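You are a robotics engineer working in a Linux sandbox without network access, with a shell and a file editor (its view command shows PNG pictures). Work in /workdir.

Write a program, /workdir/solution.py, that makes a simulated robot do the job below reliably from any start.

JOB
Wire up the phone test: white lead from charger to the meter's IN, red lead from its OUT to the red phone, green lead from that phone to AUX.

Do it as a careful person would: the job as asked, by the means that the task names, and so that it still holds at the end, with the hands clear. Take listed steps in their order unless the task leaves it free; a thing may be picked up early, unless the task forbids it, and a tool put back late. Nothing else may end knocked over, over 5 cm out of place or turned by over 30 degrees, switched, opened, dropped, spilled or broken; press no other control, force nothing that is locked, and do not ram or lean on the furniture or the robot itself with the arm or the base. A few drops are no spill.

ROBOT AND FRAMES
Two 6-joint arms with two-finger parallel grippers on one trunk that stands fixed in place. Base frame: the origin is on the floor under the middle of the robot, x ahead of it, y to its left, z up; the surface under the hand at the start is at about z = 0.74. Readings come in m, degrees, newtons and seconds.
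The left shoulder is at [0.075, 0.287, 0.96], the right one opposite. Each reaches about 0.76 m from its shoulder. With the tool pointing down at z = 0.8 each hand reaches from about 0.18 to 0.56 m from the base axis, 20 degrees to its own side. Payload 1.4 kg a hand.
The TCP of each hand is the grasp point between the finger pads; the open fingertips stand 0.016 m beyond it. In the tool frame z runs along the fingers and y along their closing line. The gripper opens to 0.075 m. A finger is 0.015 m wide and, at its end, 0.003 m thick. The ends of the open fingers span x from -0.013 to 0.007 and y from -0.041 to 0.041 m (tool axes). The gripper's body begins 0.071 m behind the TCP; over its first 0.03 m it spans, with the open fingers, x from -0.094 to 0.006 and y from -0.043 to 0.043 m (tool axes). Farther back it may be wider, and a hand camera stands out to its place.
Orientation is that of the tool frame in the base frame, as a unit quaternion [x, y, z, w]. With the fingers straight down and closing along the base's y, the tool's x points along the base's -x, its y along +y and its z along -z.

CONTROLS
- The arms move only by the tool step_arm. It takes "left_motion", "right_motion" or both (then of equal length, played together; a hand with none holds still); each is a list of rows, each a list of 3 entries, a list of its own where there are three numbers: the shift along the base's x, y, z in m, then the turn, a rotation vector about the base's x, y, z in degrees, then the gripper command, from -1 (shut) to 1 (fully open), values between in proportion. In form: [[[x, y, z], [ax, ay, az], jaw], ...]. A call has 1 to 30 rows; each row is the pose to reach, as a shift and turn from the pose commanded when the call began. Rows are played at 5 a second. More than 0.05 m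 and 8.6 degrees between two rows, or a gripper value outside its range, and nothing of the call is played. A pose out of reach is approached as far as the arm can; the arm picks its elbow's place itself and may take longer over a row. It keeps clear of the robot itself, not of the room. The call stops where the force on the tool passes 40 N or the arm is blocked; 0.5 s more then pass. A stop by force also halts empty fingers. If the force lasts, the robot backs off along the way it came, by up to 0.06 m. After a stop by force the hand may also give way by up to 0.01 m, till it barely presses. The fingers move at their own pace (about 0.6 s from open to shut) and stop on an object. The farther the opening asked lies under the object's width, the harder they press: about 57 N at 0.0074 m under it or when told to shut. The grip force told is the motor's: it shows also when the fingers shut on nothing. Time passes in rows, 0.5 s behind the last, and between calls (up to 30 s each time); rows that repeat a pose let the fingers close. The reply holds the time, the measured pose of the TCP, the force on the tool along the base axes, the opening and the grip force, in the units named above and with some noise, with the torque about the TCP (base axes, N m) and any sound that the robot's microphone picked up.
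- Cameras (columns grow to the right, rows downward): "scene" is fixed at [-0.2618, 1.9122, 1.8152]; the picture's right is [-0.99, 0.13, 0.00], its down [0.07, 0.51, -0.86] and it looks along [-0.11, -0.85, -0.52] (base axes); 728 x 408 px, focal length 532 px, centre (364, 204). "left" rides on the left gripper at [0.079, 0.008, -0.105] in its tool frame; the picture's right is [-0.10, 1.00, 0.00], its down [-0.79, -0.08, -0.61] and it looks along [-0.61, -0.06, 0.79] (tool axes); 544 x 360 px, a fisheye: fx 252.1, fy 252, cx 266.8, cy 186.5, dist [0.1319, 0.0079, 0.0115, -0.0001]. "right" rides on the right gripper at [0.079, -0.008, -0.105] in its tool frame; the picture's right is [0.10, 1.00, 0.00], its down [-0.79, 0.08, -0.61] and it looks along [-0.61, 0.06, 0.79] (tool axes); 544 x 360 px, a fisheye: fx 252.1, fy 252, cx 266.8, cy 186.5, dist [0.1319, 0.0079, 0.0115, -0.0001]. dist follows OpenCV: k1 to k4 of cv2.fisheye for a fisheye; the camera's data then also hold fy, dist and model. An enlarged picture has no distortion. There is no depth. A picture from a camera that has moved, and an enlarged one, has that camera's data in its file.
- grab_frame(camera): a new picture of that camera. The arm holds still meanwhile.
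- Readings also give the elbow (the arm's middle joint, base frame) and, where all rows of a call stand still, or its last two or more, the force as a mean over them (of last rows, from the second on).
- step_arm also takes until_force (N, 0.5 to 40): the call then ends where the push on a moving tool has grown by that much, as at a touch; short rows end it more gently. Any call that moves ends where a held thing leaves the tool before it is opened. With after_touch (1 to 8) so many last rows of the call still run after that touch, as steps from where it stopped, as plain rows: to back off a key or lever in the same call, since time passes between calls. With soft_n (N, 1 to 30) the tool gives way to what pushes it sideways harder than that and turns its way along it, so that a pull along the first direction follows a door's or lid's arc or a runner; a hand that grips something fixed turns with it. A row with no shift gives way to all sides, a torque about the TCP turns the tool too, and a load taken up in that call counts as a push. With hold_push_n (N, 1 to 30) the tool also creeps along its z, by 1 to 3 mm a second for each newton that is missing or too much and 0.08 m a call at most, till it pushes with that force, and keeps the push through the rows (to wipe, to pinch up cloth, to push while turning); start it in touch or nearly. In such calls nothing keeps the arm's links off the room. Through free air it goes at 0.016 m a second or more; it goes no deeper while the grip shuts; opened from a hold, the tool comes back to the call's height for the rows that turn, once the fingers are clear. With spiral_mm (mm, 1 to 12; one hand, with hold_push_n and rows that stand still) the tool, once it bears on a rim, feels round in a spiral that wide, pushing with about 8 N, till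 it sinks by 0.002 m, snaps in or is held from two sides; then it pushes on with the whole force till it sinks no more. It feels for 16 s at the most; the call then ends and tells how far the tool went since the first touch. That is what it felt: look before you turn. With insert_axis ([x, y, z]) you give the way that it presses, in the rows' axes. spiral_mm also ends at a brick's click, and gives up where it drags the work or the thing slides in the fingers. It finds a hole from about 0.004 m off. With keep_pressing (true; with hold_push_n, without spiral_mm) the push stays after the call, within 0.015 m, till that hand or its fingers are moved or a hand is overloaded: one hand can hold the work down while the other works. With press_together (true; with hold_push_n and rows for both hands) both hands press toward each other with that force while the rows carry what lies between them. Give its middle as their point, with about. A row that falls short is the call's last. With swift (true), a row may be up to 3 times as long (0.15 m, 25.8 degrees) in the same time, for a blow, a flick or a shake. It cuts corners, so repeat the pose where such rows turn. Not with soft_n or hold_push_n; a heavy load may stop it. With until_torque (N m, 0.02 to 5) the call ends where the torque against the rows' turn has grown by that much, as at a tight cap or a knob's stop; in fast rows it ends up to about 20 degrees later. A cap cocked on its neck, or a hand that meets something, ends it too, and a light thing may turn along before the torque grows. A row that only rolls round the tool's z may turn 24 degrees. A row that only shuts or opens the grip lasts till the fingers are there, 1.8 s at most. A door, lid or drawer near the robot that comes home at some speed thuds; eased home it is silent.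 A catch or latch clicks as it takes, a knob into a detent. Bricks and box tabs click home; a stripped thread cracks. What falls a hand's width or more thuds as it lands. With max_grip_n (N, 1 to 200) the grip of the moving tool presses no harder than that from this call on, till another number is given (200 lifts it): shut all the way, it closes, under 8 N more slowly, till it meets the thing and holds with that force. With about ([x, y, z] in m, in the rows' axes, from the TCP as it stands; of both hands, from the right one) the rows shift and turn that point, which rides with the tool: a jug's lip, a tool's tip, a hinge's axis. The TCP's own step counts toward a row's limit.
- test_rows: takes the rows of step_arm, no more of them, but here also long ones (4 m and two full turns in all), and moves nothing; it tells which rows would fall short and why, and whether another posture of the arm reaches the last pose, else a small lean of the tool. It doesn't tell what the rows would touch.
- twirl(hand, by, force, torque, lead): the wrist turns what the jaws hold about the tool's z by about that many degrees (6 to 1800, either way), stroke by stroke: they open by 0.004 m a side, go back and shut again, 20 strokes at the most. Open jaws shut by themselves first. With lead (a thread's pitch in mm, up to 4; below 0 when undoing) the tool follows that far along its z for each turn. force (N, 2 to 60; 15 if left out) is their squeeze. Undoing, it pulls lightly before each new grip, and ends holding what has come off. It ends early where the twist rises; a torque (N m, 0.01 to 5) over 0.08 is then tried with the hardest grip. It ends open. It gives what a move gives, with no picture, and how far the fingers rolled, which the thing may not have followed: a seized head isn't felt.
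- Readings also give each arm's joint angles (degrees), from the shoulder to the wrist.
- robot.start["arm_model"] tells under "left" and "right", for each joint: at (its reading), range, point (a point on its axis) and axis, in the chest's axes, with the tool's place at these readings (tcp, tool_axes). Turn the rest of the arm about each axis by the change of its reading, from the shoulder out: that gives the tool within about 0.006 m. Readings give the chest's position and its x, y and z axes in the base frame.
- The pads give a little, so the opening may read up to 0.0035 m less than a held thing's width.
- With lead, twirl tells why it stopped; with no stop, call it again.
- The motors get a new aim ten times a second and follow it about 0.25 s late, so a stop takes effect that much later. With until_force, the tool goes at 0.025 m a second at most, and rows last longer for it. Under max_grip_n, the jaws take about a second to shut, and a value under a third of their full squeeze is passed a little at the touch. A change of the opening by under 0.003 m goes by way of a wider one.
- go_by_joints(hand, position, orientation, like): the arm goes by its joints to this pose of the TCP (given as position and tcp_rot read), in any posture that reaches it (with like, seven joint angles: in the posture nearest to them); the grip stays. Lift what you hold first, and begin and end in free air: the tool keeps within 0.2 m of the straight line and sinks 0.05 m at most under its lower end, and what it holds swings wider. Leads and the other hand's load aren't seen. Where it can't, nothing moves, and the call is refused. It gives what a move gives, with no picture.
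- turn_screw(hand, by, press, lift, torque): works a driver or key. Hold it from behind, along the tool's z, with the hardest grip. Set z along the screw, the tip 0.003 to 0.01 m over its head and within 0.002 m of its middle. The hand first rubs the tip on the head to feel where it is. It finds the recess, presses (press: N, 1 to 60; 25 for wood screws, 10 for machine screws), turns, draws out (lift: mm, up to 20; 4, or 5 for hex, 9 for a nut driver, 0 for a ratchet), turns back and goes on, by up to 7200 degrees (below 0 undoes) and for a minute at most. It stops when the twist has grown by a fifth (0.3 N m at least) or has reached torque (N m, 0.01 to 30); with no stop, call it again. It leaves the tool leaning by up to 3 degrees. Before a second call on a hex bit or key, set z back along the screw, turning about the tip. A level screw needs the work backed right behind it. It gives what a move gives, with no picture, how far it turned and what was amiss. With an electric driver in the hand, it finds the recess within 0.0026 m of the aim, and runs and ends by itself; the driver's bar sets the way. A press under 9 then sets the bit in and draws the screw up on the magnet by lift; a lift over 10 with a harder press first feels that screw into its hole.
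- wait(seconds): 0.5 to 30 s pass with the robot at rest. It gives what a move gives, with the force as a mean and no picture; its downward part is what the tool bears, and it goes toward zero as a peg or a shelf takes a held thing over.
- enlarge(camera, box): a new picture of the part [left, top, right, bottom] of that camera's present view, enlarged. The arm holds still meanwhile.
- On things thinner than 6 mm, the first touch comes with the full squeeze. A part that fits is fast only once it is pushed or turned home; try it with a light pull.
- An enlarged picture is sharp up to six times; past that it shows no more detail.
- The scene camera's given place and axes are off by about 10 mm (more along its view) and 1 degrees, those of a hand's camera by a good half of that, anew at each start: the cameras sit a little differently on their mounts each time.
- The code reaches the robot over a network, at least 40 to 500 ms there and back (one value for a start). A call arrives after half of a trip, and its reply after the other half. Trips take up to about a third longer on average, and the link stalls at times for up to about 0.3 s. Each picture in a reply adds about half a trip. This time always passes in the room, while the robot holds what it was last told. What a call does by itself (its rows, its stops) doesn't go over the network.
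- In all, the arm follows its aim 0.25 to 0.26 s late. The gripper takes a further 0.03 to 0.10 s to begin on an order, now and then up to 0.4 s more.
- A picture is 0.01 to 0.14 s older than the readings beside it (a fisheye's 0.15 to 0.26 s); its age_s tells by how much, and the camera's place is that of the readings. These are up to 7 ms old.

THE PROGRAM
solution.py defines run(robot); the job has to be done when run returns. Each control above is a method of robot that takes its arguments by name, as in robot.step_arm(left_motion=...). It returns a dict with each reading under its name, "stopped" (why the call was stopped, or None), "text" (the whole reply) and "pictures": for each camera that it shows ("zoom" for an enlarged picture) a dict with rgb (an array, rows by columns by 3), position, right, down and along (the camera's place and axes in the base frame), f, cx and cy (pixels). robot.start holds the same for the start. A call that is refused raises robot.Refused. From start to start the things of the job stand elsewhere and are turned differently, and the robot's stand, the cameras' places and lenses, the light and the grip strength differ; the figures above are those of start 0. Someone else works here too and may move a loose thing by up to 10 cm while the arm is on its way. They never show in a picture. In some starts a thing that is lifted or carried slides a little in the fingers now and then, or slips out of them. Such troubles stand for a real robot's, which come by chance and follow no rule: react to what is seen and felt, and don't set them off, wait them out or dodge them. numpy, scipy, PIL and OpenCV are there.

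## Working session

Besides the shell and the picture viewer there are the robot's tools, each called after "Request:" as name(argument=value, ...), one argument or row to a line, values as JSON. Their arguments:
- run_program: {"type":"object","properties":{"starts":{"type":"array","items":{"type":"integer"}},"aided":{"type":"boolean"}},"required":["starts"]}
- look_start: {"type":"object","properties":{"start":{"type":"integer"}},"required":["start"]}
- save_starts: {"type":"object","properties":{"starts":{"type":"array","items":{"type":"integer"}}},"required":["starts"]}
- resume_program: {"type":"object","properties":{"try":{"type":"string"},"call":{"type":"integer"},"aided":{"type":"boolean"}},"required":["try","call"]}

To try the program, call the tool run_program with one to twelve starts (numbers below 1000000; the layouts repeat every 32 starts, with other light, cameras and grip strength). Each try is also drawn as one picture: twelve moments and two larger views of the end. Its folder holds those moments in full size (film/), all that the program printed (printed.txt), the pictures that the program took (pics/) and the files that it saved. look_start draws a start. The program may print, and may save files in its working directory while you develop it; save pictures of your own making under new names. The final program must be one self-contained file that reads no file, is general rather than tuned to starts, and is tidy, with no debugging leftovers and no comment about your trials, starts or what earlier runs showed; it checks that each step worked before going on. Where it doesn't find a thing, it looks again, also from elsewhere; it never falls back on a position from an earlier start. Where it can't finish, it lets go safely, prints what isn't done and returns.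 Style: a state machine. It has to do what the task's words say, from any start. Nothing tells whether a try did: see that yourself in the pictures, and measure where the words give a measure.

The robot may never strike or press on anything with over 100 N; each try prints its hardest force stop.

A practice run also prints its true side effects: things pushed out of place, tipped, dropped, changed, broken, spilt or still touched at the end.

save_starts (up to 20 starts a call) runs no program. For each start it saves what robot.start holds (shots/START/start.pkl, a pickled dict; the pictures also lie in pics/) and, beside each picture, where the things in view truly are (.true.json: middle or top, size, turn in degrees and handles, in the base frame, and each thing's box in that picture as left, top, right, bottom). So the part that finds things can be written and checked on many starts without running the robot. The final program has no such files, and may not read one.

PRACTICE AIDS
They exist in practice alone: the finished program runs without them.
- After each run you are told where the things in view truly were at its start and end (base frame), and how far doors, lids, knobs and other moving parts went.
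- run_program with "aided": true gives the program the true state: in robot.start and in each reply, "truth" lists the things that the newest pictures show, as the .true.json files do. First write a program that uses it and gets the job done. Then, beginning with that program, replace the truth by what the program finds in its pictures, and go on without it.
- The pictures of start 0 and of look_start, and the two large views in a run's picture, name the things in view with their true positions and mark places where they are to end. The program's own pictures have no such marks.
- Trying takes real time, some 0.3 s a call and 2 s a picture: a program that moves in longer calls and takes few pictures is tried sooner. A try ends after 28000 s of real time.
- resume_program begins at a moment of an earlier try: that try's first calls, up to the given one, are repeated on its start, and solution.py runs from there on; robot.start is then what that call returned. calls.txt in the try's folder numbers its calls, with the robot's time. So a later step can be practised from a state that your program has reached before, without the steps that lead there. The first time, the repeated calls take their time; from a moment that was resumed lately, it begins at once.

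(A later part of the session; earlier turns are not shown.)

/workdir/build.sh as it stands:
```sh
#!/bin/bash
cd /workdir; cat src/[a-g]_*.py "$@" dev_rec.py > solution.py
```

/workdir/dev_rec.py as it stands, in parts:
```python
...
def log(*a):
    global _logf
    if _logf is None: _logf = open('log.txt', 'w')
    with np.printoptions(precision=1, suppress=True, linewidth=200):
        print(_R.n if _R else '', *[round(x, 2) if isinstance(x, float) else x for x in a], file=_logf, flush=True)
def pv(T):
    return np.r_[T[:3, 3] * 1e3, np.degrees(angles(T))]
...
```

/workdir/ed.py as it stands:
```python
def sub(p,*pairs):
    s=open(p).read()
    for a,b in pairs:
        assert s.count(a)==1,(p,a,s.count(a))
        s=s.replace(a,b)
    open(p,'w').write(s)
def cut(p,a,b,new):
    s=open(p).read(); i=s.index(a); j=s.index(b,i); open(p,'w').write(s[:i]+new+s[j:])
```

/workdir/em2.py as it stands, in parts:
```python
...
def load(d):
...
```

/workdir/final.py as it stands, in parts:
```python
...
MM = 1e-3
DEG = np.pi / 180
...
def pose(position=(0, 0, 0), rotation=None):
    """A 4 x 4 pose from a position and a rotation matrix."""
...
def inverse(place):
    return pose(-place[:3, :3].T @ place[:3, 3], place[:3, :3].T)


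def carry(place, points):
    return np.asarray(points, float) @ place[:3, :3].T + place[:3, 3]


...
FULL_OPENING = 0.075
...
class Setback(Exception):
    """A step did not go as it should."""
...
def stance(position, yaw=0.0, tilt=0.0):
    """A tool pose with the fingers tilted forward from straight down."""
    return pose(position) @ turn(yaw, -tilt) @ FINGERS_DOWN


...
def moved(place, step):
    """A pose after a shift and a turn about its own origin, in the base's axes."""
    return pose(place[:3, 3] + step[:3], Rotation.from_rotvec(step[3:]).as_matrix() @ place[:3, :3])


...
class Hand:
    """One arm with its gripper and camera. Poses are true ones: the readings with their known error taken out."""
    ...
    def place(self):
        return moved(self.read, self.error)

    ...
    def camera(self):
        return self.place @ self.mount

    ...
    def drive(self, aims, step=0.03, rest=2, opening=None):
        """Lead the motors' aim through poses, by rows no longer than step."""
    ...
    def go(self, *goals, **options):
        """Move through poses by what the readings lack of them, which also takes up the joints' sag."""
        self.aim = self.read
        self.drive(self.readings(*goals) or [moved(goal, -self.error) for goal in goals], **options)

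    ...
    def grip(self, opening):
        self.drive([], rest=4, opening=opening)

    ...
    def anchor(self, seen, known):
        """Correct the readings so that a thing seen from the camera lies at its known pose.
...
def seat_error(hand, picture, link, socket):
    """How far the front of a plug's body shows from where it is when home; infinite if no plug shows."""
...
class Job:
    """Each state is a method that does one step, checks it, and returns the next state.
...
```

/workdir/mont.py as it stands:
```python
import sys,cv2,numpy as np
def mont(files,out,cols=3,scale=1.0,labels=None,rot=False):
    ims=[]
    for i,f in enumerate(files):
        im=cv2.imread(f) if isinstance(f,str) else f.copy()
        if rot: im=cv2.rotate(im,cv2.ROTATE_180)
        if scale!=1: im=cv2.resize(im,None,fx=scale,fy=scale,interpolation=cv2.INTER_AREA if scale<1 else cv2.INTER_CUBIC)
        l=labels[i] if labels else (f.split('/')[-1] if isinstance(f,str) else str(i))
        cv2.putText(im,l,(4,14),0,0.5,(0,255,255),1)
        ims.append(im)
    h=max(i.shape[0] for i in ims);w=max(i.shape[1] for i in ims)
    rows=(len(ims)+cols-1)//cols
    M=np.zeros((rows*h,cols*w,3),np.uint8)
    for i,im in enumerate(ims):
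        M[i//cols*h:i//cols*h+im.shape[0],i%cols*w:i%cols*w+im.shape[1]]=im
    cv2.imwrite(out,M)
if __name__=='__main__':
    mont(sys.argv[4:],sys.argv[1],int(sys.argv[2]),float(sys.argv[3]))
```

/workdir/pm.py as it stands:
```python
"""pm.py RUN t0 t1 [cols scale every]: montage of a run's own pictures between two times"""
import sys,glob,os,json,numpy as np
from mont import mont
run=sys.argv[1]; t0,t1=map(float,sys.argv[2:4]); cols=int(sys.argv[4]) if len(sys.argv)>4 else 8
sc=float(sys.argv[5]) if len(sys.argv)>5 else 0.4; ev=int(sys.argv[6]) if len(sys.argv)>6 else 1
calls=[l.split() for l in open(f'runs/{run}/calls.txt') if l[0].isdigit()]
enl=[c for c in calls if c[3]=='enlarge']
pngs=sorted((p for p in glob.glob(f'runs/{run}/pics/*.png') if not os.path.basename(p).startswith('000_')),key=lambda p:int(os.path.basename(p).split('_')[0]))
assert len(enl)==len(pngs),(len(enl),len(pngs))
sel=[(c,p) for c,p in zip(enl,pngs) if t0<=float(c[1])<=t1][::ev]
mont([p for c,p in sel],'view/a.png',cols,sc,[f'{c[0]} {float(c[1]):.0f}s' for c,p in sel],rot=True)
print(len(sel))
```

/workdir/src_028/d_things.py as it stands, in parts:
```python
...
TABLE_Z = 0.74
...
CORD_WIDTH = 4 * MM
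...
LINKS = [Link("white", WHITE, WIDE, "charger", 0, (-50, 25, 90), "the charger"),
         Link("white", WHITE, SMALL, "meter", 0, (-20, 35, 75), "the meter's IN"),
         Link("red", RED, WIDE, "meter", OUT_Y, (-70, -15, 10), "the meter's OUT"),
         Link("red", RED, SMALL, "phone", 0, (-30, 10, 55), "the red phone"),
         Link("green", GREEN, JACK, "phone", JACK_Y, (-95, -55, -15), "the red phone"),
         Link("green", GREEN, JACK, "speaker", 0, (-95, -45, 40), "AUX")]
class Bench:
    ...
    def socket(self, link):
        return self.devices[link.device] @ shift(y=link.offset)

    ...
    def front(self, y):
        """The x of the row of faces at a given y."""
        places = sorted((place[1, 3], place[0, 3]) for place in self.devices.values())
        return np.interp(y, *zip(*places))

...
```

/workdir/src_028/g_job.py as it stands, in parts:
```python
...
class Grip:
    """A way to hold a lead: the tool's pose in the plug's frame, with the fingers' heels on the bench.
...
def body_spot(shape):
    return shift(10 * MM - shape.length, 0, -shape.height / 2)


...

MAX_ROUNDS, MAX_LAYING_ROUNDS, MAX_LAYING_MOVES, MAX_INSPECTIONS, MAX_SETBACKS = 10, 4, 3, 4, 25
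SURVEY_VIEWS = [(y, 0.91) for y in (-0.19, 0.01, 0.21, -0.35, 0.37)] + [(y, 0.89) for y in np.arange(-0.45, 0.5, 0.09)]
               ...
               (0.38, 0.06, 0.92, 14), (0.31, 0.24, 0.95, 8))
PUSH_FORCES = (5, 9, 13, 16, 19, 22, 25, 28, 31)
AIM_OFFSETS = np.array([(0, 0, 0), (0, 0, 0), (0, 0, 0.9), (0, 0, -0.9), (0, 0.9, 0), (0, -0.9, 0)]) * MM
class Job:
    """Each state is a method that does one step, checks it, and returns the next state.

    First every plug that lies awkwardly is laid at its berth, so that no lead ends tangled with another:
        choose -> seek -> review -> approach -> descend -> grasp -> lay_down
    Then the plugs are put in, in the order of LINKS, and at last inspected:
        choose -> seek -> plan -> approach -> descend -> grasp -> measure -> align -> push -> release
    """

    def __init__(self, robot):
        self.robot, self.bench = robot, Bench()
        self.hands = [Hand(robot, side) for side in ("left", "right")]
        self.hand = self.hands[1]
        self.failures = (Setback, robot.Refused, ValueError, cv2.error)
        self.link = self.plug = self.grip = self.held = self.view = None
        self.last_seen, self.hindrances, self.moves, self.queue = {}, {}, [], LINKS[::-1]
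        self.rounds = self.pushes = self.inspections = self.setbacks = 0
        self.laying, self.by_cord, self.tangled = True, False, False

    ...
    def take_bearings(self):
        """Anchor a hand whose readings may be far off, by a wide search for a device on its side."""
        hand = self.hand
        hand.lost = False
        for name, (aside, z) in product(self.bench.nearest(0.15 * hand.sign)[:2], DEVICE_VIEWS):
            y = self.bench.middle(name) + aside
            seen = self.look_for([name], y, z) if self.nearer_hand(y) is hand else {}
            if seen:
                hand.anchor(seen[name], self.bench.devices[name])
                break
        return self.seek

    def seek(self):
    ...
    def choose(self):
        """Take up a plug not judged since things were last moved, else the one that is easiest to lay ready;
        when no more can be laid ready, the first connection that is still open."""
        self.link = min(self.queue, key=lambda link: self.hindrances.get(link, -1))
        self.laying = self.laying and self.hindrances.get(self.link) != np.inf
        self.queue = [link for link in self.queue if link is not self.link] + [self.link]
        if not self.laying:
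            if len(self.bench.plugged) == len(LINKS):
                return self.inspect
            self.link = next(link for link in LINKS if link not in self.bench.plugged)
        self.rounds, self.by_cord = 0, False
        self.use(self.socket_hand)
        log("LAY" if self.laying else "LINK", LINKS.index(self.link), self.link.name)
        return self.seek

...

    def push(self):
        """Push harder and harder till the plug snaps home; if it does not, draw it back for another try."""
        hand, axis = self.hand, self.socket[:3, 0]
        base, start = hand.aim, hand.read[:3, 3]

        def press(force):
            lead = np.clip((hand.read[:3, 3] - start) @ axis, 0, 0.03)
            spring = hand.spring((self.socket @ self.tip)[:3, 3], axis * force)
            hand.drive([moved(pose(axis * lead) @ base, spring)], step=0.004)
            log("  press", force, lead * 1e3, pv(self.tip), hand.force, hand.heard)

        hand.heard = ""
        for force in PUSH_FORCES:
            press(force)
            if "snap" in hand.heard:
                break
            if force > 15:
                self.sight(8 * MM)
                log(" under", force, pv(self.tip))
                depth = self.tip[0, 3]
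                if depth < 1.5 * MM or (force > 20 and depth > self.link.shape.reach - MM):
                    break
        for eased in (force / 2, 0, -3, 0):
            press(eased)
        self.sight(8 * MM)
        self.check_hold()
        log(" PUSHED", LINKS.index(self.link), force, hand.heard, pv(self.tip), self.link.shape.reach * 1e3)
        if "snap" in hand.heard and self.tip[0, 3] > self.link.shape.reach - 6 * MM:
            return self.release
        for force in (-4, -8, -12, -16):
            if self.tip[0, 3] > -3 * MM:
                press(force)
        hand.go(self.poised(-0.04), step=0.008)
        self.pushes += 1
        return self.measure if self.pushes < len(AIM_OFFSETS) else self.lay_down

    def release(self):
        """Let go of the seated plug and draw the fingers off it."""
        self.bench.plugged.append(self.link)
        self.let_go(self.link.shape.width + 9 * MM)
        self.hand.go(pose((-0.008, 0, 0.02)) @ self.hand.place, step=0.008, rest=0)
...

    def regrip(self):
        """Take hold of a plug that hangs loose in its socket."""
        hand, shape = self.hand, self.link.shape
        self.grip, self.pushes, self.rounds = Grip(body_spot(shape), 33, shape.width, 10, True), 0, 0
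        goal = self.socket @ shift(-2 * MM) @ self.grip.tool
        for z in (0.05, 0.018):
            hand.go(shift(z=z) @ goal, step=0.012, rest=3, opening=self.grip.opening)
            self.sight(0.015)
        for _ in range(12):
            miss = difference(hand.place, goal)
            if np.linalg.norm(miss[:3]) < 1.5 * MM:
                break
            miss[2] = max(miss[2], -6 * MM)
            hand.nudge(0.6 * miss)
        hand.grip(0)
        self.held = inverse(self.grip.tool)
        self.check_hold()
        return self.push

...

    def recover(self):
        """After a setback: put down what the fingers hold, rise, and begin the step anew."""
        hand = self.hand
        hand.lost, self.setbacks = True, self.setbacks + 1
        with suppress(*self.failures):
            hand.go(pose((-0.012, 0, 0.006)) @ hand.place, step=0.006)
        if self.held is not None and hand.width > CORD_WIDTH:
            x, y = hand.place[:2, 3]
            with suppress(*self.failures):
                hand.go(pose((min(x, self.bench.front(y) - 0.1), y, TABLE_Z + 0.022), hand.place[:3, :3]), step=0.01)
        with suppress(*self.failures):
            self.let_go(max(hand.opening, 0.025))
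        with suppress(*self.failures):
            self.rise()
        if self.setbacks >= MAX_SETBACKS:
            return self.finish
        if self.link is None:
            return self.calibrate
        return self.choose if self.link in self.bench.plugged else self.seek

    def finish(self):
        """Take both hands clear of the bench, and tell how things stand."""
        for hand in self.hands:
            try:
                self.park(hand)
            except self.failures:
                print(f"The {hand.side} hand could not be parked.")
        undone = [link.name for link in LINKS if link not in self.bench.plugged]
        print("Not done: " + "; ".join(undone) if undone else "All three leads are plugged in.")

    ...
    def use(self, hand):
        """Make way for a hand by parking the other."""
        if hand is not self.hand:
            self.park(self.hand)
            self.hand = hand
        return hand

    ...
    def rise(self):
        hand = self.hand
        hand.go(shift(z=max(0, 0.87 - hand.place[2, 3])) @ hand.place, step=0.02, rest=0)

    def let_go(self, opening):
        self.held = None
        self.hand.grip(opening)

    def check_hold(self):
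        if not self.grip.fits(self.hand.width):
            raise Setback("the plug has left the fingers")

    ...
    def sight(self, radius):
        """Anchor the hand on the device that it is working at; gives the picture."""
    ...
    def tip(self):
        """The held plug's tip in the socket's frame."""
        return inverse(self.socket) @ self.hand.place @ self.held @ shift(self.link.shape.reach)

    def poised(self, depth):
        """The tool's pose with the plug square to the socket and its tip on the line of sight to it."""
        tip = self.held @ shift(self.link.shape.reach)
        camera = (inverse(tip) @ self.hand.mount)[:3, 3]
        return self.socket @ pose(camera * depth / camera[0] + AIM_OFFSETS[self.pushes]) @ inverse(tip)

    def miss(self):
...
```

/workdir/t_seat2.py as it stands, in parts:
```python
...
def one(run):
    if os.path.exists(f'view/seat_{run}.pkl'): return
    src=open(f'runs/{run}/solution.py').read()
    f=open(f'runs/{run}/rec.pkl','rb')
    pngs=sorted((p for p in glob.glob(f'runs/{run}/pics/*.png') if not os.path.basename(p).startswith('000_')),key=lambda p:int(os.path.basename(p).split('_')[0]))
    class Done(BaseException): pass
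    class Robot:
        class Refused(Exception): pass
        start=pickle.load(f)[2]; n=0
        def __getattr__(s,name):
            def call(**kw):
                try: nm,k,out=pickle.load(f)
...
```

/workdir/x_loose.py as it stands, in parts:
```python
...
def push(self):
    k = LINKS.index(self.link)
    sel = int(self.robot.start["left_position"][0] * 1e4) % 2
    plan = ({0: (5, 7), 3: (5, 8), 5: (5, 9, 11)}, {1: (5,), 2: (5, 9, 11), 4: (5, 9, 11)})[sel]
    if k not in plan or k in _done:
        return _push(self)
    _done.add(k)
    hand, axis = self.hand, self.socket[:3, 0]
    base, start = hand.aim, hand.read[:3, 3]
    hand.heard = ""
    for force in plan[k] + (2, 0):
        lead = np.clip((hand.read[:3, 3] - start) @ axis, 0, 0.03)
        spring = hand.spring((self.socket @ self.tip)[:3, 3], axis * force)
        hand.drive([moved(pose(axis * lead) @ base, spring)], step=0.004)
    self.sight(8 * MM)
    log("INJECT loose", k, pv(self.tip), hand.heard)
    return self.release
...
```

View /workdir/view/b.png

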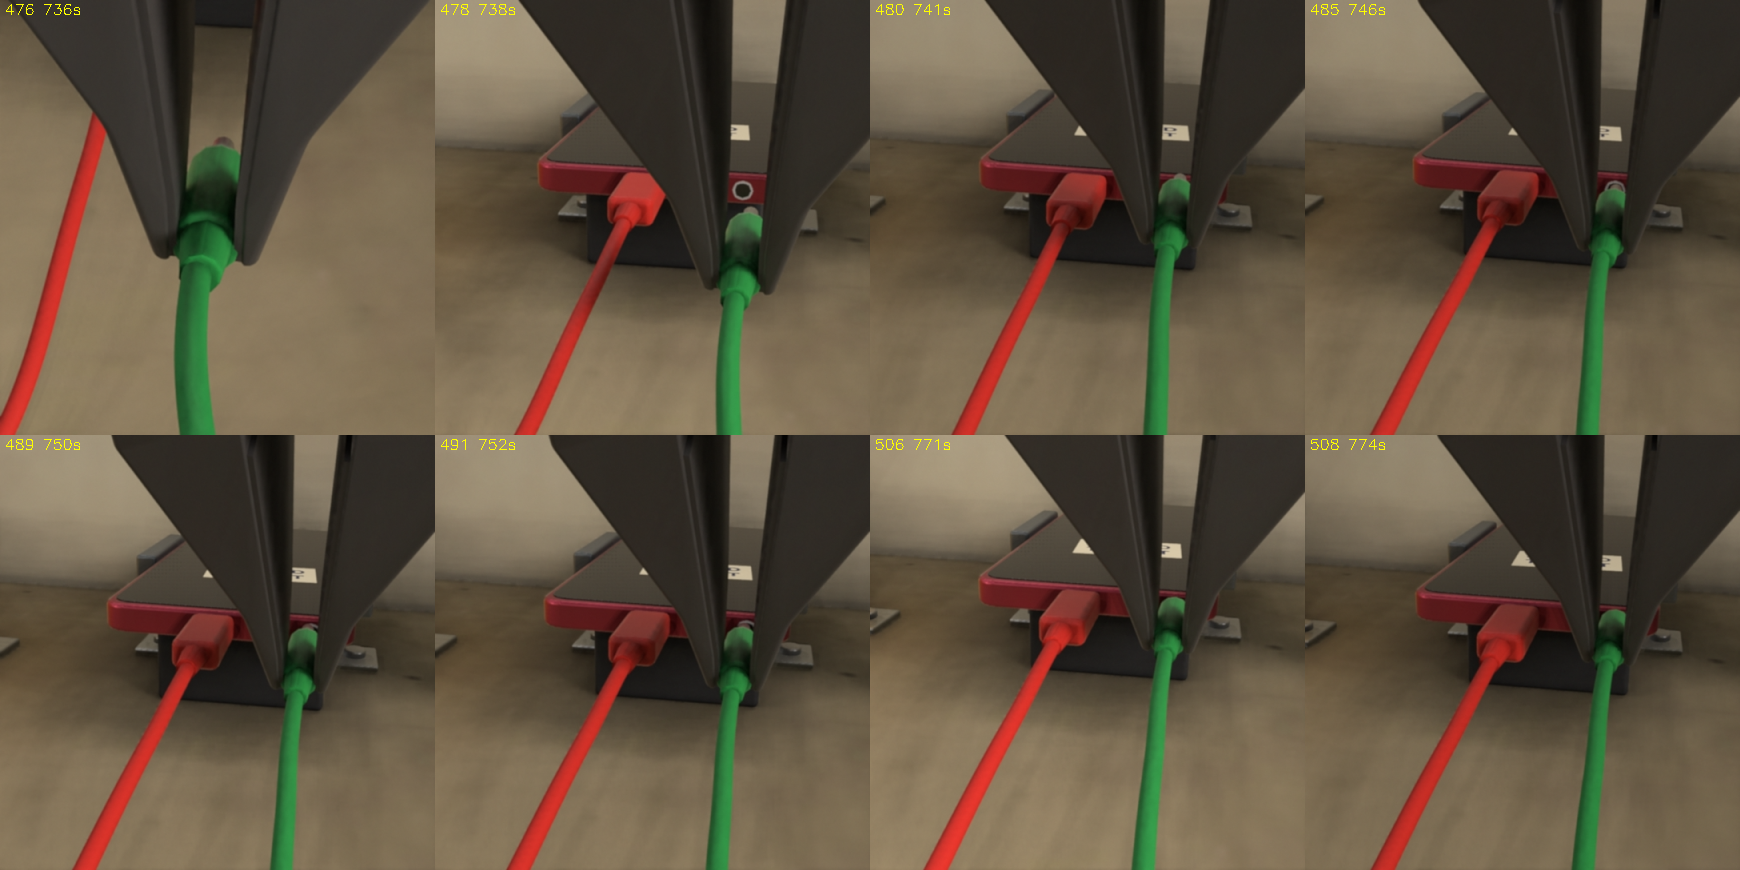

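View /workdir/view/a.png

```text
read_image /workdir/view/a.png failed: ret.returncode=1, ret.stderr=b'convert: the picture is 1960x4116 pixels; each side may be at most 4096\n'
```

```bash
cd /workdir && cat runs/029_start2047/printed.txt; python pm.py 029_start2047 830 1010 10 0.36
```

```text
Not done: the green lead's jack plug in AUX
71
```

View /workdir/view/a.png

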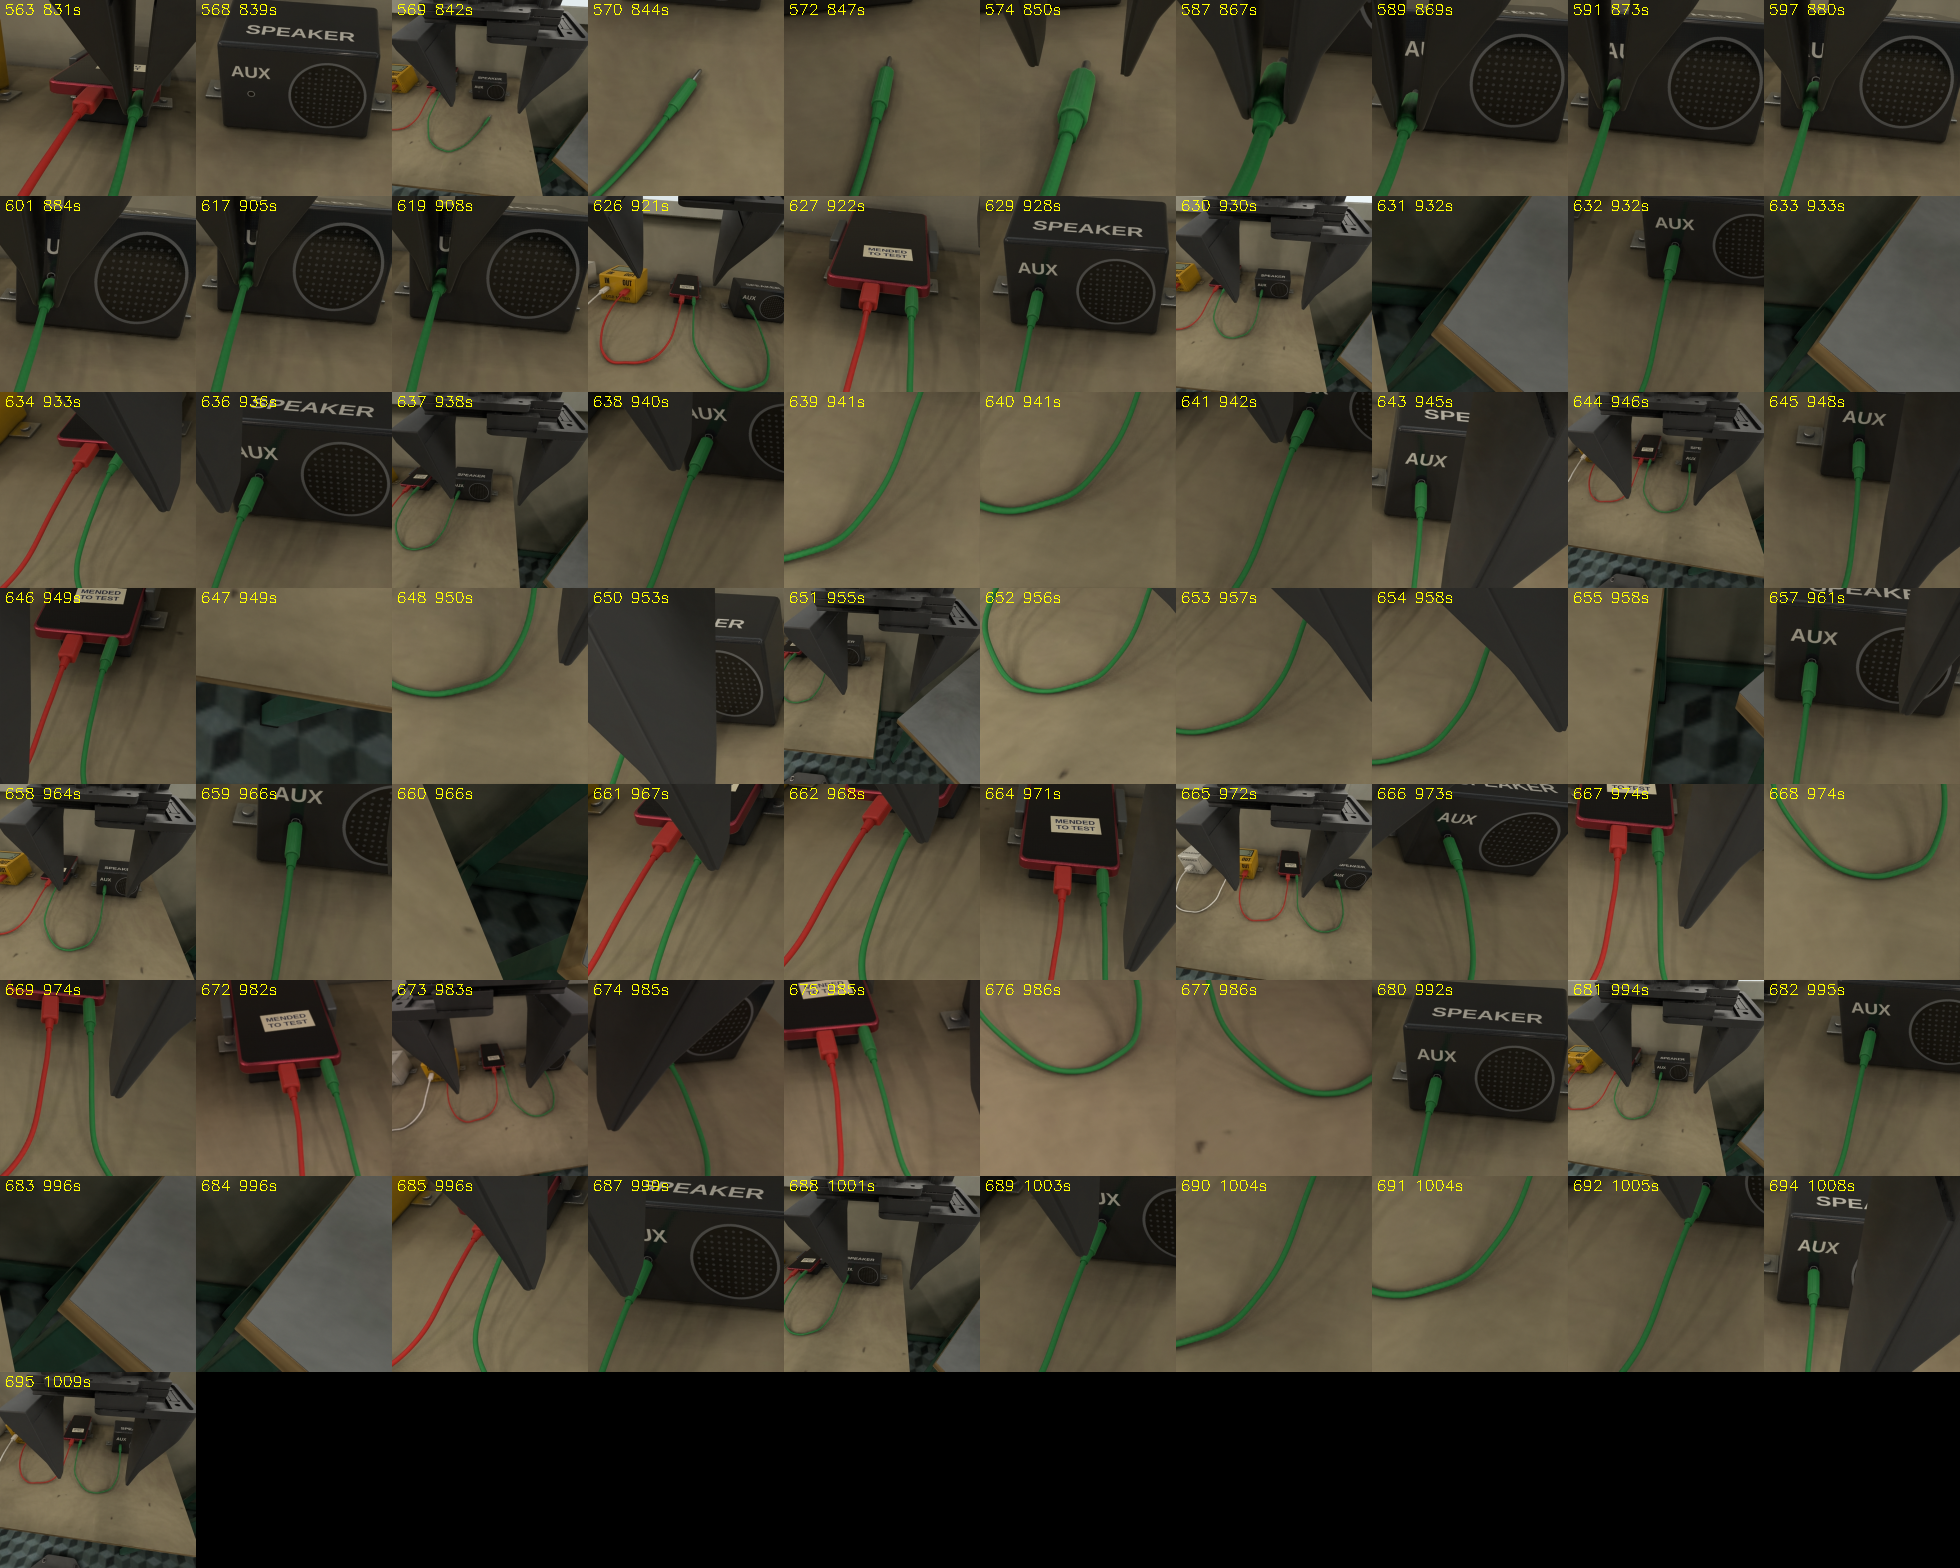

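```bash
cd /workdir && grep -h -A4 " under " runs/02[3-8]_*/log.txt | grep -E "under|PUSHED" | sed -E 's/ +/ /g; s/\[ /[/' | cut -c1-60 | tail -50; grep -n "plugged" src/*.py | cut -c1-150
```

```text
580 under 16 [3.6 0.4 0.8 0.6 0.5 -0.2]
641 under 16 [8.6 -0.2 2.6 -0.3 -0.5 0.1]
510 under 16 [11.9 -0.6 0.8 -0.6 -0. 0.2]
498 under 16 [8.1 -0.2 -0.6 -0.4 0.4 -0.2]
551 under 16 [10.4 -0.5 0.6 -0.1 -0.4 -0.1]
619 under 16 [-0.8 1.5 -1.2 -0.1 1. 0.3]
574 under 16 [-0.9 -0. 3.4 0.3 1. -0.2]
393 under 16 [6.9 0.1 0.4 0.3 0.1 -0.4]
716 under 16 [9.6 -0.2 1.1 -0.3 0.1 -0.5]
465 under 16 [1. -0.6 1.7 -0.3 0.1 0.3]
701 under 16 [9.1 -0.3 1.9 0.1 -0.3 -0.1]
323 under 16 [6.5 -0.3 0.1 -0.1 0.1 0.1]
325 under 19 [8.8 -0.3 0.2 0. 0. 0.2]
327 under 22 [8.8 -0.2 0.2 0.1 0.8 0. ]
559 under 16 [7.4 -0.3 0. 0.1 0.2 -0.3]
325 under 16 [7. -0.1 0.8 0.2 -0.1 -0.1]
src/d_things.py:109:    the least, best and greatest y from where it can be picked up without touching what is plugged in before it."""
src/d_things.py:152:        self.devices, self.plugged = {}, []
src/d_things.py:158:        """Where a plug best lies before it is plugged in."""
src/d_things.py:177:        parts += [(self.socket(link), part) for link in self.plugged for part in (link.shape.body, link.shape.sleeve)]
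src/d_things.py:183:        boxes += [(self.socket(link), *SEATED_PLUG_BOX) for link in [*self.plugged, *to_come]]
src/g_job.py:158:        twins = link.shape is link.partner.shape and link.partner not in self.bench.plugged
src/g_job.py:185:            if len(self.bench.plugged) == len(LINKS):
src/g_job.py:187:            self.link = next(link for link in LINKS if link not in self.bench.plugged)
src/g_job.py:389:        self.bench.plugged.append(self.link)
src/g_job.py:410:                self.bench.plugged.remove(link)
src/g_job.py:459:        return self.choose if self.link in self.bench.plugged else self.seek
src/g_job.py:468:        undone = [link.name for link in LINKS if link not in self.bench.plugged]
src/g_job.py:469:        print("Not done: " + "; ".join(undone) if undone else "All three leads are plugged in.")
src/g_job.py:517:        return 0.012 if self.grip.on_cord else CARRY_Z - TABLE_Z if self.bench.plugged else 0.03
src/g_job.py:553:        cord = [inverse(self.plug) @ place for place in course[:22 if link.partner in self.bench.plugged else None]]
src/g_job.py:612:        plugs = [(link.shape, camera @ self.bench.socket(link)) for link in self.bench.plugged]
```

```bash
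cd /workdir && cp solution.py keep_029_final.py && cat > solution.py <<'E'
def run(robot):
    s = robot.start
    for k in ("t", "stopped", "heard", "right_position", "right_ft_force", "right_mean force", "right_width"):
        print(k, s.get(k))
E
```

```text
(no output)
```

Request:
resume_program(
  try="029_start121",
  call=509,
)

```text
start 121: the program ran to its end; ended at 775 s after 0 calls; force stops 0; side effects: tr green lead a is still touched; picture: runs/030_start121/film.png
truly, at the start (base frame, m): white lead middle [0.236, 0.069, 0.742]; white wide plug middle [0.314, 0.157, 0.744], turned -70.0 degrees; white small plug middle [0.342, 0.045, 0.744], turned -70.0 degrees; red lead middle [0.293, -0.067, 0.743]; red wide plug middle [0.397, -0.008, 0.744], turned -90.0 degrees; red small plug middle [0.385, -0.128, 0.744], turned -90.0 degrees; green lead middle [0.368, -0.12, 0.742]; green jack plug middle [0.49, -0.114, 0.744], turned -116.0 degrees; green jack plug middle [0.427, -0.217, 0.744], turned -116.0 degrees; burnt charging board middle [0.3, 0.39, 0.743], turned -90.0 degrees
truly, at the end (base frame, m): white lead middle [0.36, 0.099, 0.752]; white wide plug middle [0.449, 0.176, 0.744], turned -84.0 degrees; white small plug middle [0.461, 0.037, 0.78], turned -90.0 degrees; red lead middle [0.368, -0.09, 0.76]; red wide plug middle [0.461, -0.017, 0.78], turned -90.0 degrees; red small plug middle [0.461, -0.161, 0.78], turned -90.0 degrees; green lead middle [0.338, -0.257, 0.755]; green jack plug middle [0.464, -0.19, 0.781], turned -90.0 degrees; green jack plug middle [0.391, -0.372, 0.745], turned -106.0 degrees; burnt charging board middle [0.3, 0.39, 0.743], turned -90.0 degrees; new charging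 board middle [0.35, 0.5, 0.751], turned -90.0 degrees; board rest middle [0.35, 0.5, 0.744], turned -90.0 degrees; phone leaflet middle [0.566, 0.69, 0.882], turned -90.0 degrees
t 774.6
stopped None
heard snap
right_position [0.4561, -0.1948, 0.786]
right_ft_force [-26.4, -1.5, -7.4]
right_mean force [-26.73, -1.23, -6.81]
right_width 0.0075
```

```bash
cd /workdir && python - <<'E'
from ed import sub,cut
p='src/g_job.py'
sub('src/d_things.py',('self.devices, self.plugged = {}, []','self.devices, self.plugged = {}, set()'))
sub(p,
('MAX_ROUNDS, MAX_LAYING_ROUNDS, MAX_LAYING_MOVES, MAX_INSPECTIONS, MAX_SETBACKS = 10, 4, 3, 4, 25',
 'MAX_ROUNDS, MAX_LAYING_ROUNDS, MAX_LAYING_MOVES, MAX_REGRIPS, MAX_INSPECTIONS, MAX_SETBACKS = 10, 4, 3, 4, 25, 25'),
('PUSH_FORCES = (5, 9, 13, 16, 19, 22, 25, 28, 31)','PUSH_FORCES, SIGHTING_FORCE = (5, 9, 13, 16, 19, 22, 25), 16'),
('''        choose -> seek -> plan -> approach -> descend -> grasp -> measure -> align -> push -> release
''','''        choose -> seek -> plan -> approach -> descend -> grasp -> measure -> align -> push -> release -> verify
'''),
('''        self.last_seen, self.hindrances, self.moves, self.queue = {}, {}, [], LINKS[::-1]
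        self.rounds = self.pushes = self.inspections = self.setbacks = 0
''','''        self.last_seen, self.hindrances, self.moves, self.queue, self.unchecked = {}, {}, [], LINKS[::-1], []
        self.rounds = self.pushes = self.regrips = self.inspections = self.setbacks = 0
'''),
('''                hand.anchor(seen[name], self.bench.devices[name])
                break
        return self.seek
''','''                hand.anchor(seen[name], self.bench.devices[name])
                break
        return self.seek if self.laying else self.verify
'''),
('''        self.queue = [link for link in self.queue if link is not self.link] + [self.link]
        if not self.laying:
''','''        self.queue = [link for link in self.queue if link is not self.link] + [self.link]
        self.rounds, self.regrips, self.by_cord = 0, 0, False
        if not self.laying:
'''),
('''        self.rounds, self.by_cord = 0, False
        self.use(self.socket_hand)
''','''        self.use(self.socket_hand)
'''),
('''        self.grip, self.pushes, self.rounds = Grip(body_spot(shape), 33, shape.width, 10, True), 0, 0
''','''        self.grip, self.pushes, self.regrips = Grip(body_spot(shape), 33, shape.width, 10, True), 0, self.regrips + 1
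'''))
cut(p,'    def push(self):','    def regrip(self):','''    def push(self):
        """Push harder and harder till the plug snaps home, and once more if no snap is heard.
        A plug that misses its socket is drawn back for another try."""
        hand, axis = self.hand, self.socket[:3, 0]
        base, start = hand.aim, hand.read[:3, 3]

        def press(force):
            lead = np.clip((hand.read[:3, 3] - start) @ axis, 0, 0.03)
            spring = hand.spring((self.socket @ self.tip)[:3, 3], axis * force)
            hand.drive([moved(pose(axis * lead) @ base, spring)], step=0.004)
            log("  press", force, lead * 1e3, pv(self.tip), hand.force, hand.heard)

        hand.heard, missed = "", False
        with suppress(Setback):
            for force in PUSH_FORCES:
                press(force)
                if force == SIGHTING_FORCE and "snap" not in hand.heard:
                    self.sight(8 * MM)
                    log(" under", force, pv(self.tip))
                    missed = self.tip[0, 3] < 1.5 * MM
                if missed or "snap" in hand.heard:
                    break
        for eased in (force / 2, 0, -3, 0):
            press(eased)
        self.sight(8 * MM)
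        self.check_hold()
        log(" PUSHED", LINKS.index(self.link), force, hand.heard, pv(self.tip), self.link.shape.reach * 1e3)
        self.pushes += 1
        if not missed and self.tip[0, 3] > self.link.shape.reach - 6 * MM:
            return self.release if "snap" in hand.heard or self.pushes > 1 else self.push
        for force in (-4, -8, -12, -16):
            if self.tip[0, 3] > -3 * MM:
                press(force)
        hand.go(self.poised(-0.04), step=0.008)
        return self.measure if self.pushes < len(AIM_OFFSETS) else self.lay_down

    def release(self):
        """Let go of the plug in its socket and draw the fingers off it."""
        self.bench.plugged.add(self.link)
        self.unchecked = list(LINKS)
        self.let_go(self.link.shape.width + 9 * MM)
        self.hand.go(pose((-0.008, 0, 0.02)) @ self.hand.place, step=0.008, rest=0)
        self.rise()
        return self.verify

    def verify(self):
        """See whether the plug sits home. One that hangs loose is gripped again, one that is not there is sought."""
        link, hand, errors = self.link, self.use(self.socket_hand), []
        if hand.lost:
            return self.take_bearings
        for aside in (-0.015, 0.025):
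            hand.go(stance(carry(self.socket, (-0.09, aside, 0.085)), 0, 24 * DEG), rest=3, opening=FULL_OPENING)
            self.sight(0.025)
            errors.append(seat_error(hand, self.sight(4 * MM), link, self.socket))
            if errors[-1] < (1.0 + 0.2 * self.regrips) * MM:
                self.bench.plugged.add(link)
                self.unchecked = [other for other in self.unchecked if other is not link]
                return self.choose
        log(" OUT", link.name, errors)
        self.bench.plugged.discard(link)
        return self.regrip if min(errors) < np.inf and self.regrips < MAX_REGRIPS else self.seek

    def inspect(self):
        """With all plugs in, look once more at each that was last seen before another was handled."""
        self.inspections += 1
        if not self.unchecked or self.inspections > MAX_INSPECTIONS:
            return self.finish
        self.link = self.unchecked[0]
        return self.verify

''')
cut(p,'    def recover(self):','    def finish(self):','''    def recover(self):
        """After a setback: leave a plug that is in its socket there, put down any other, rise, and look anew."""
        hand = self.hand
        hand.lost, self.setbacks = True, self.setbacks + 1
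        holding = self.held is not None and hand.width > CORD_WIDTH
        if holding and self.tip[0, 3] > 2 * MM and np.linalg.norm(self.tip[1:3, 3]) < 0.01:
            return self.release
        with suppress(*self.failures):
            hand.go(pose((-0.012, 0, 0.002 if holding else 0.006)) @ hand.place, step=0.006)
        if holding:
            x, y = hand.place[:2, 3]
            with suppress(*self.failures):
                hand.go(pose((min(x, self.bench.front(y) - 0.1), y, TABLE_Z + 0.022), hand.place[:3, :3]), step=0.01)
        with suppress(*self.failures):
            self.let_go(max(hand.opening, 0.025))
        with suppress(*self.failures):
            self.rise()
        if self.setbacks >= MAX_SETBACKS:
            return self.finish
        return self.calibrate if self.link is None else self.take_bearings

''')
sub(p,('''        return self.socket @ pose(camera * depth / camera[0] + AIM_OFFSETS[self.pushes]) @ inverse(tip)
''','''        offset = AIM_OFFSETS[self.pushes % len(AIM_OFFSETS)]
        return self.socket @ pose(camera * depth / camera[0] + offset) @ inverse(tip)
'''))
E
grep -n "self.pushes\|self.held =\|self.held," src/g_job.py; python strip.py
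```

```text
76:        self.link = self.plug = self.grip = self.held = self.view = None
78:        self.rounds = self.pushes = self.regrips = self.inspections = self.setbacks = 0
270:        self.held, self.pushes = inverse(grip.tool), 0
290:        place = upright(hand.place @ self.held, height)
298:                place = upright(goal @ self.held, height)
326:                self.held = fit.place
378:        self.pushes += 1
380:            return self.release if "snap" in hand.heard or self.pushes > 1 else self.push
385:        return self.measure if self.pushes < len(AIM_OFFSETS) else self.lay_down
424:        self.grip, self.pushes, self.regrips = Grip(body_spot(shape), 33, shape.width, 10, True), 0, self.regrips + 1
436:        self.held = inverse(self.grip.tool)
511:        self.held = None
644:        offset = AIM_OFFSETS[self.pushes % len(AIM_OFFSETS)]
1623 lines; over 120:
```

```bash
cd /workdir && python - <<'E'
import pickle,glob
m={}
for s,mode in ((65,'drop'),(72,'mid'),(93,'fine')):
    st=pickle.load(open(glob.glob(f'runs/02[3-6]_start{s}')[0]+'/rec.pkl','rb'))[2]
    m[round(st["left_position"][0]+st["right_position"][1]*2,3)]=mode
print(m)
open('x_mix.py','w').write('''

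_CAP = 3200
_MODES = %r
_done = set()
def _mode(job):
    st = job.robot.start; key = st["left_position"][0] + st["right_position"][1] * 2
    return next((m for k, m in _MODES.items() if abs(k - key) < 0.0012), 'deaf')
_push, _align, _cal = Job.push, Job.align, Job.calibrate
def calibrate(self):
    log("INJECT mode", _mode(self))
    if _mode(self) == 'deaf':
        _note = Hand.note
        def note(h, reply):
            if reply.get("heard") or reply.get("stopped"): log("INJECT unheard", reply.get("heard"), reply.get("stopped"), reply.get(h.side + "_mean force"))
            _note(h, {k: v for k, v in reply.items() if k != "heard"})
        Hand.note = note
    return _cal(self)
def align(self):
    k = LINKS.index(self.link)
    if _mode(self) == 'drop' and k not in _done:
        _done.add(k); log("INJECT drop", k)
        self.hand.go(self.poised(-0.03), step=0.015, rest=3)
        self.hand.grip(self.hand.width + 0.012); self.hand.grip(0)
        raise Setback("injected slip")
    return _align(self)
def push(self):
    k, mode = LINKS.index(self.link), _mode(self)
    if mode not in ('mid', 'fine') or k in _done: return _push(self)
    _done.add(k)
    hand, axis = self.hand, self.socket[:3, 0]
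    base, start = hand.aim, hand.read[:3, 3]
    hand.heard = ""
    def press(force):
        lead = np.clip((hand.read[:3, 3] - start) @ axis, 0, 0.03)
        hand.drive([moved(pose(axis * lead) @ base, hand.spring((self.socket @ self.tip)[:3, 3], axis * force))], step=0.004)
    if mode == 'mid':
        for force in (5, 9, 13, 16)[:(3, 2, 4, 2, 4, 3)[k]]: press(force)
        hand.aim = hand.read; hand.drive([], rest=3)
        log("INJECT mid", k, pv(self.tip), hand.heard)
        raise Setback("injected stop")
    for force in (5, 7, 8, 9, 10, 11, 12, 13, 14, 15, 16, 17, 18, 20):
        press(force); self.sight(8 * MM)
        log("INJECT fine", k, force, pv(self.tip), hand.force, hand.heard)
        if "snap" in hand.heard: break
    for force in (force / 2, 0, 0): press(force)
    return self.release
Job.push, Job.align, Job.calibrate = push, align, calibrate
''' % m)
E
./build.sh x_mix.py
```

```text
{0.082: 'drop', -0.038: 'mid', 0.104: 'fine'}
```

Request:
run_program(
  starts=[121,2047,65,72,93],
)

```text
start 121: the program ran to its end; ended at 1120 s after 707 calls; force stops 0; side effects: none; picture: runs/031_start121/film.png
truly, at the start (base frame, m): white lead middle [0.236, 0.069, 0.742]; white wide plug middle [0.314, 0.157, 0.744], turned -70.0 degrees; white small plug middle [0.342, 0.045, 0.744], turned -70.0 degrees; red lead middle [0.293, -0.067, 0.743]; red wide plug middle [0.397, -0.008, 0.744], turned -90.0 degrees; red small plug middle [0.385, -0.128, 0.744], turned -90.0 degrees; green lead middle [0.368, -0.12, 0.742]; green jack plug middle [0.49, -0.114, 0.744], turned -116.0 degrees; green jack plug middle [0.427, -0.217, 0.744], turned -116.0 degrees; burnt charging board middle [0.3, 0.39, 0.743],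 turned -90.0 degrees
truly, at the end (base frame, m): white lead middle [0.368, 0.107, 0.759]; white wide plug middle [0.461, 0.18, 0.78], turned -90.0 degrees; white small plug middle [0.461, 0.037, 0.779], turned -90.0 degrees; red lead middle [0.367, -0.09, 0.76]; red wide plug middle [0.461, -0.017, 0.78], turned -90.0 degrees; red small plug middle [0.461, -0.161, 0.78], turned -90.0 degrees; green lead middle [0.366, -0.252, 0.76]; green jack plug middle [0.464, -0.19, 0.78], turned -90.0 degrees; green jack plug middle [0.464, -0.32, 0.779], turned -90.0 degrees; burnt charging board middle [0.3, 0.39, 0.743], turned -90.0 degrees; new charging board middle [0.35, 0.5, 0.751], turned -90.0 degrees; board rest middle [0.35, 0.5, 0.744], turned -90.0 degrees; phone leaflet middle [0.566, 0.69, 0.882], turned -90.0 degrees
All three leads are plugged in.

start 2047: the program ran to its end; ended at 1184 s after 775 calls; force stops 2, the hardest at 40 N; side effects: none; picture: runs/031_start2047/film.png
truly, at the start (base frame, m): white lead middle [0.363, 0.059, 0.743]; white wide plug middle [0.462, 0.126, 0.744], turned -82.0 degrees; white small plug middle [0.459, 0.011, 0.744], turned -86.0 degrees; red lead middle [0.351, 0.039, 0.742]; red wide plug middle [0.465, 0.076, 0.744], turned -98.0 degrees; red small plug middle [0.429, -0.04, 0.744], turned -102.0 degrees; green lead middle [0.311, -0.106, 0.742]; green jack plug middle [0.431, -0.124, 0.744], turned -127.0 degrees; green jack plug middle [0.35, -0.213, 0.744], turned -127.0 degrees; burnt charging board middle [0.35, 0.44, 0.743], turned -90.0 degrees; new charging board middle [0.4, 0.55, 0.751], turned -90.0 degrees; board rest middle [0.4, 0.55, 0.744], turned -90.0 degrees
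truly, at the end (base frame, m): white lead middle [0.418, 0.157, 0.759]; white wide plug middle [0.511, 0.23, 0.779], turned -90.0 degrees; white small plug middle [0.511, 0.087, 0.779], turned -90.0 degrees; red lead middle [0.417, -0.04, 0.76]; red wide plug middle [0.511, 0.033, 0.78], turned -90.0 degrees; red small plug middle [0.511, -0.111, 0.78], turned -90.0 degrees; green lead middle [0.417, -0.206, 0.76]; green jack plug middle [0.514, -0.14, 0.78], turned -90.0 degrees; green jack plug middle [0.514, -0.27, 0.779], turned -90.0 degrees; burnt charging board middle [0.35, 0.44, 0.743], turned -90.0 degrees; new charging board middle [0.4, 0.55, 0.751], turned -90.0 degrees; board rest middle [0.4, 0.55, 0.744], turned -90.0 degrees
All three leads are plugged in.

start 65: the program ran to its end; ended at 1228 s after 801 calls; force stops 0; side effects: none; picture: runs/031_start65/film.png
truly, at the start (base frame, m): white lead middle [0.39, 0.276, 0.742]; white wide plug middle [0.496, 0.328, 0.744], turned -92.0 degrees; white small plug middle [0.479, 0.213, 0.744], turned -92.0 degrees; red lead middle [0.366, 0.077, 0.742]; red wide plug middle [0.449, 0.163, 0.744], turned -73.0 degrees; red small plug middle [0.472, 0.044, 0.744], turned -73.0 degrees; green lead middle [0.354, -0.239, 0.742]; green jack plug middle [0.431, -0.144, 0.744], turned -67.0 degrees; green jack plug middle [0.466, -0.26, 0.744], turned -67.0 degrees; burnt charging board middle [0.35, 0.49, 0.743], turned -90.0 degrees; new charging board middle [0.4, 0.6, 0.751], turned -90.0 degrees; board rest middle [0.4, 0.6, 0.744], turned -90.0 degrees
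truly, at the end (base frame, m): white lead middle [0.418, 0.208, 0.76]; white wide plug middle [0.511, 0.28, 0.78], turned -90.0 degrees; white small plug middle [0.511, 0.137, 0.78], turned -90.0 degrees; red lead middle [0.417, 0.01, 0.76]; red wide plug middle [0.511, 0.083, 0.78], turned -90.0 degrees; red small plug middle [0.511, -0.061, 0.78], turned -90.0 degrees; green lead middle [0.417, -0.155, 0.76]; green jack plug middle [0.514, -0.09, 0.78], turned -90.0 degrees; green jack plug middle [0.514, -0.22, 0.78], turned -90.0 degrees; burnt charging board middle [0.35, 0.49, 0.743], turned -90.0 degrees; board rest middle [0.4, 0.6, 0.744], turned -90.0 degrees; new charging board middle [0.4, 0.6, 0.751], turned -90.0 degrees
All three leads are plugged in.

start 72: the program ran to its end; ended at 863 s after 533 calls; force stops 0; side effects: none; picture: runs/031_start72/film.png
truly, at the start (base frame, m): white lead middle [0.275, 0.153, 0.742]; white wide plug middle [0.389, 0.179, 0.744], turned -106.0 degrees; white small plug middle [0.346, 0.072, 0.744], turned -106.0 degrees; red lead middle [0.34, -0.067, 0.742]; red wide plug middle [0.436, 0.004, 0.744], turned -83.0 degrees; red small plug middle [0.439, -0.117, 0.744], turned -83.0 degrees; green lead middle [0.267, -0.289, 0.742]; green jack plug middle [0.369, -0.222, 0.744], turned -85.0 degrees; green jack plug middle [0.367, -0.342, 0.744], turned -85.0 degrees; burnt charging board middle [0.3, 0.39, 0.743], turned -90.0 degrees; new charging board middle [0.35, 0.5, 0.751], turned -90.0 degrees; board rest middle [0.35, 0.5, 0.744], turned -90.0 degrees; phone leaflet middle [0.566, 0.69, 0.882], turned -90.0 degrees
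truly, at the end (base frame, m): white lead middle [0.368, 0.106, 0.76]; white wide plug middle [0.461, 0.18, 0.78], turned -90.0 degrees; white small plug middle [0.461, 0.037, 0.78], turned -89.0 degrees; red lead middle [0.367, -0.09, 0.76]; red wide plug middle [0.461, -0.017, 0.78], turned -90.0 degrees; red small plug middle [0.461, -0.161, 0.78], turned -90.0 degrees; green lead middle [0.366, -0.254, 0.761]; green jack plug middle [0.464, -0.19, 0.78], turned -90.0 degrees; green jack plug middle [0.462, -0.32, 0.78], turned -90.0 degrees; burnt charging board middle [0.3, 0.39, 0.743], turned -90.0 degrees; new charging board middle [0.35, 0.5, 0.751], turned -90.0 degrees; board rest middle [0.35, 0.5, 0.744], turned -90.0 degrees; phone leaflet middle [0.566, 0.69, 0.882], turned -90.0 degrees
All three leads are plugged in.

start 93: the program ran to its end; ended at 882 s after 613 calls; force stops 0; side effects: none; picture: runs/031_start93/film.png
truly, at the start (base frame, m): white lead middle [0.272, 0.271, 0.742]; white wide plug middle [0.38, 0.319, 0.744], turned -94.0 degrees; white small plug middle [0.359, 0.205, 0.744], turned -94.0 degrees; red lead middle [0.325, 0.011, 0.742]; red wide plug middle [0.387, 0.113, 0.744], turned -61.0 degrees; red small plug middle [0.435, 0.002, 0.744], turned -61.0 degrees; green lead middle [0.226, -0.09, 0.742]; green jack plug middle [0.347, -0.076, 0.744], turned -112.0 degrees; green jack plug middle [0.291, -0.183, 0.744], turned -112.0 degrees; burnt charging board middle [0.3, 0.49, 0.743], turned -90.0 degrees
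truly, at the end (base frame, m): white lead middle [0.368, 0.207, 0.76]; white wide plug middle [0.461, 0.28, 0.78], turned -90.0 degrees; white small plug middle [0.461, 0.137, 0.78], turned -90.0 degrees; red lead middle [0.367, 0.01, 0.76]; red wide plug middle [0.461, 0.083, 0.78], turned -90.0 degrees; red small plug middle [0.461, -0.061, 0.78], turned -90.0 degrees; green lead middle [0.367, -0.155, 0.76]; green jack plug middle [0.464, -0.09, 0.78], turned -90.0 degrees; green jack plug middle [0.464, -0.22, 0.78], turned -90.0 degrees; burnt charging board middle [0.3, 0.49, 0.743], turned -90.0 degrees; board rest middle [0.35, 0.6, 0.744], turned -90.0 degrees; new charging board middle [0.35, 0.6, 0.751], turned -90.0 degrees
All three leads are plugged in.
```

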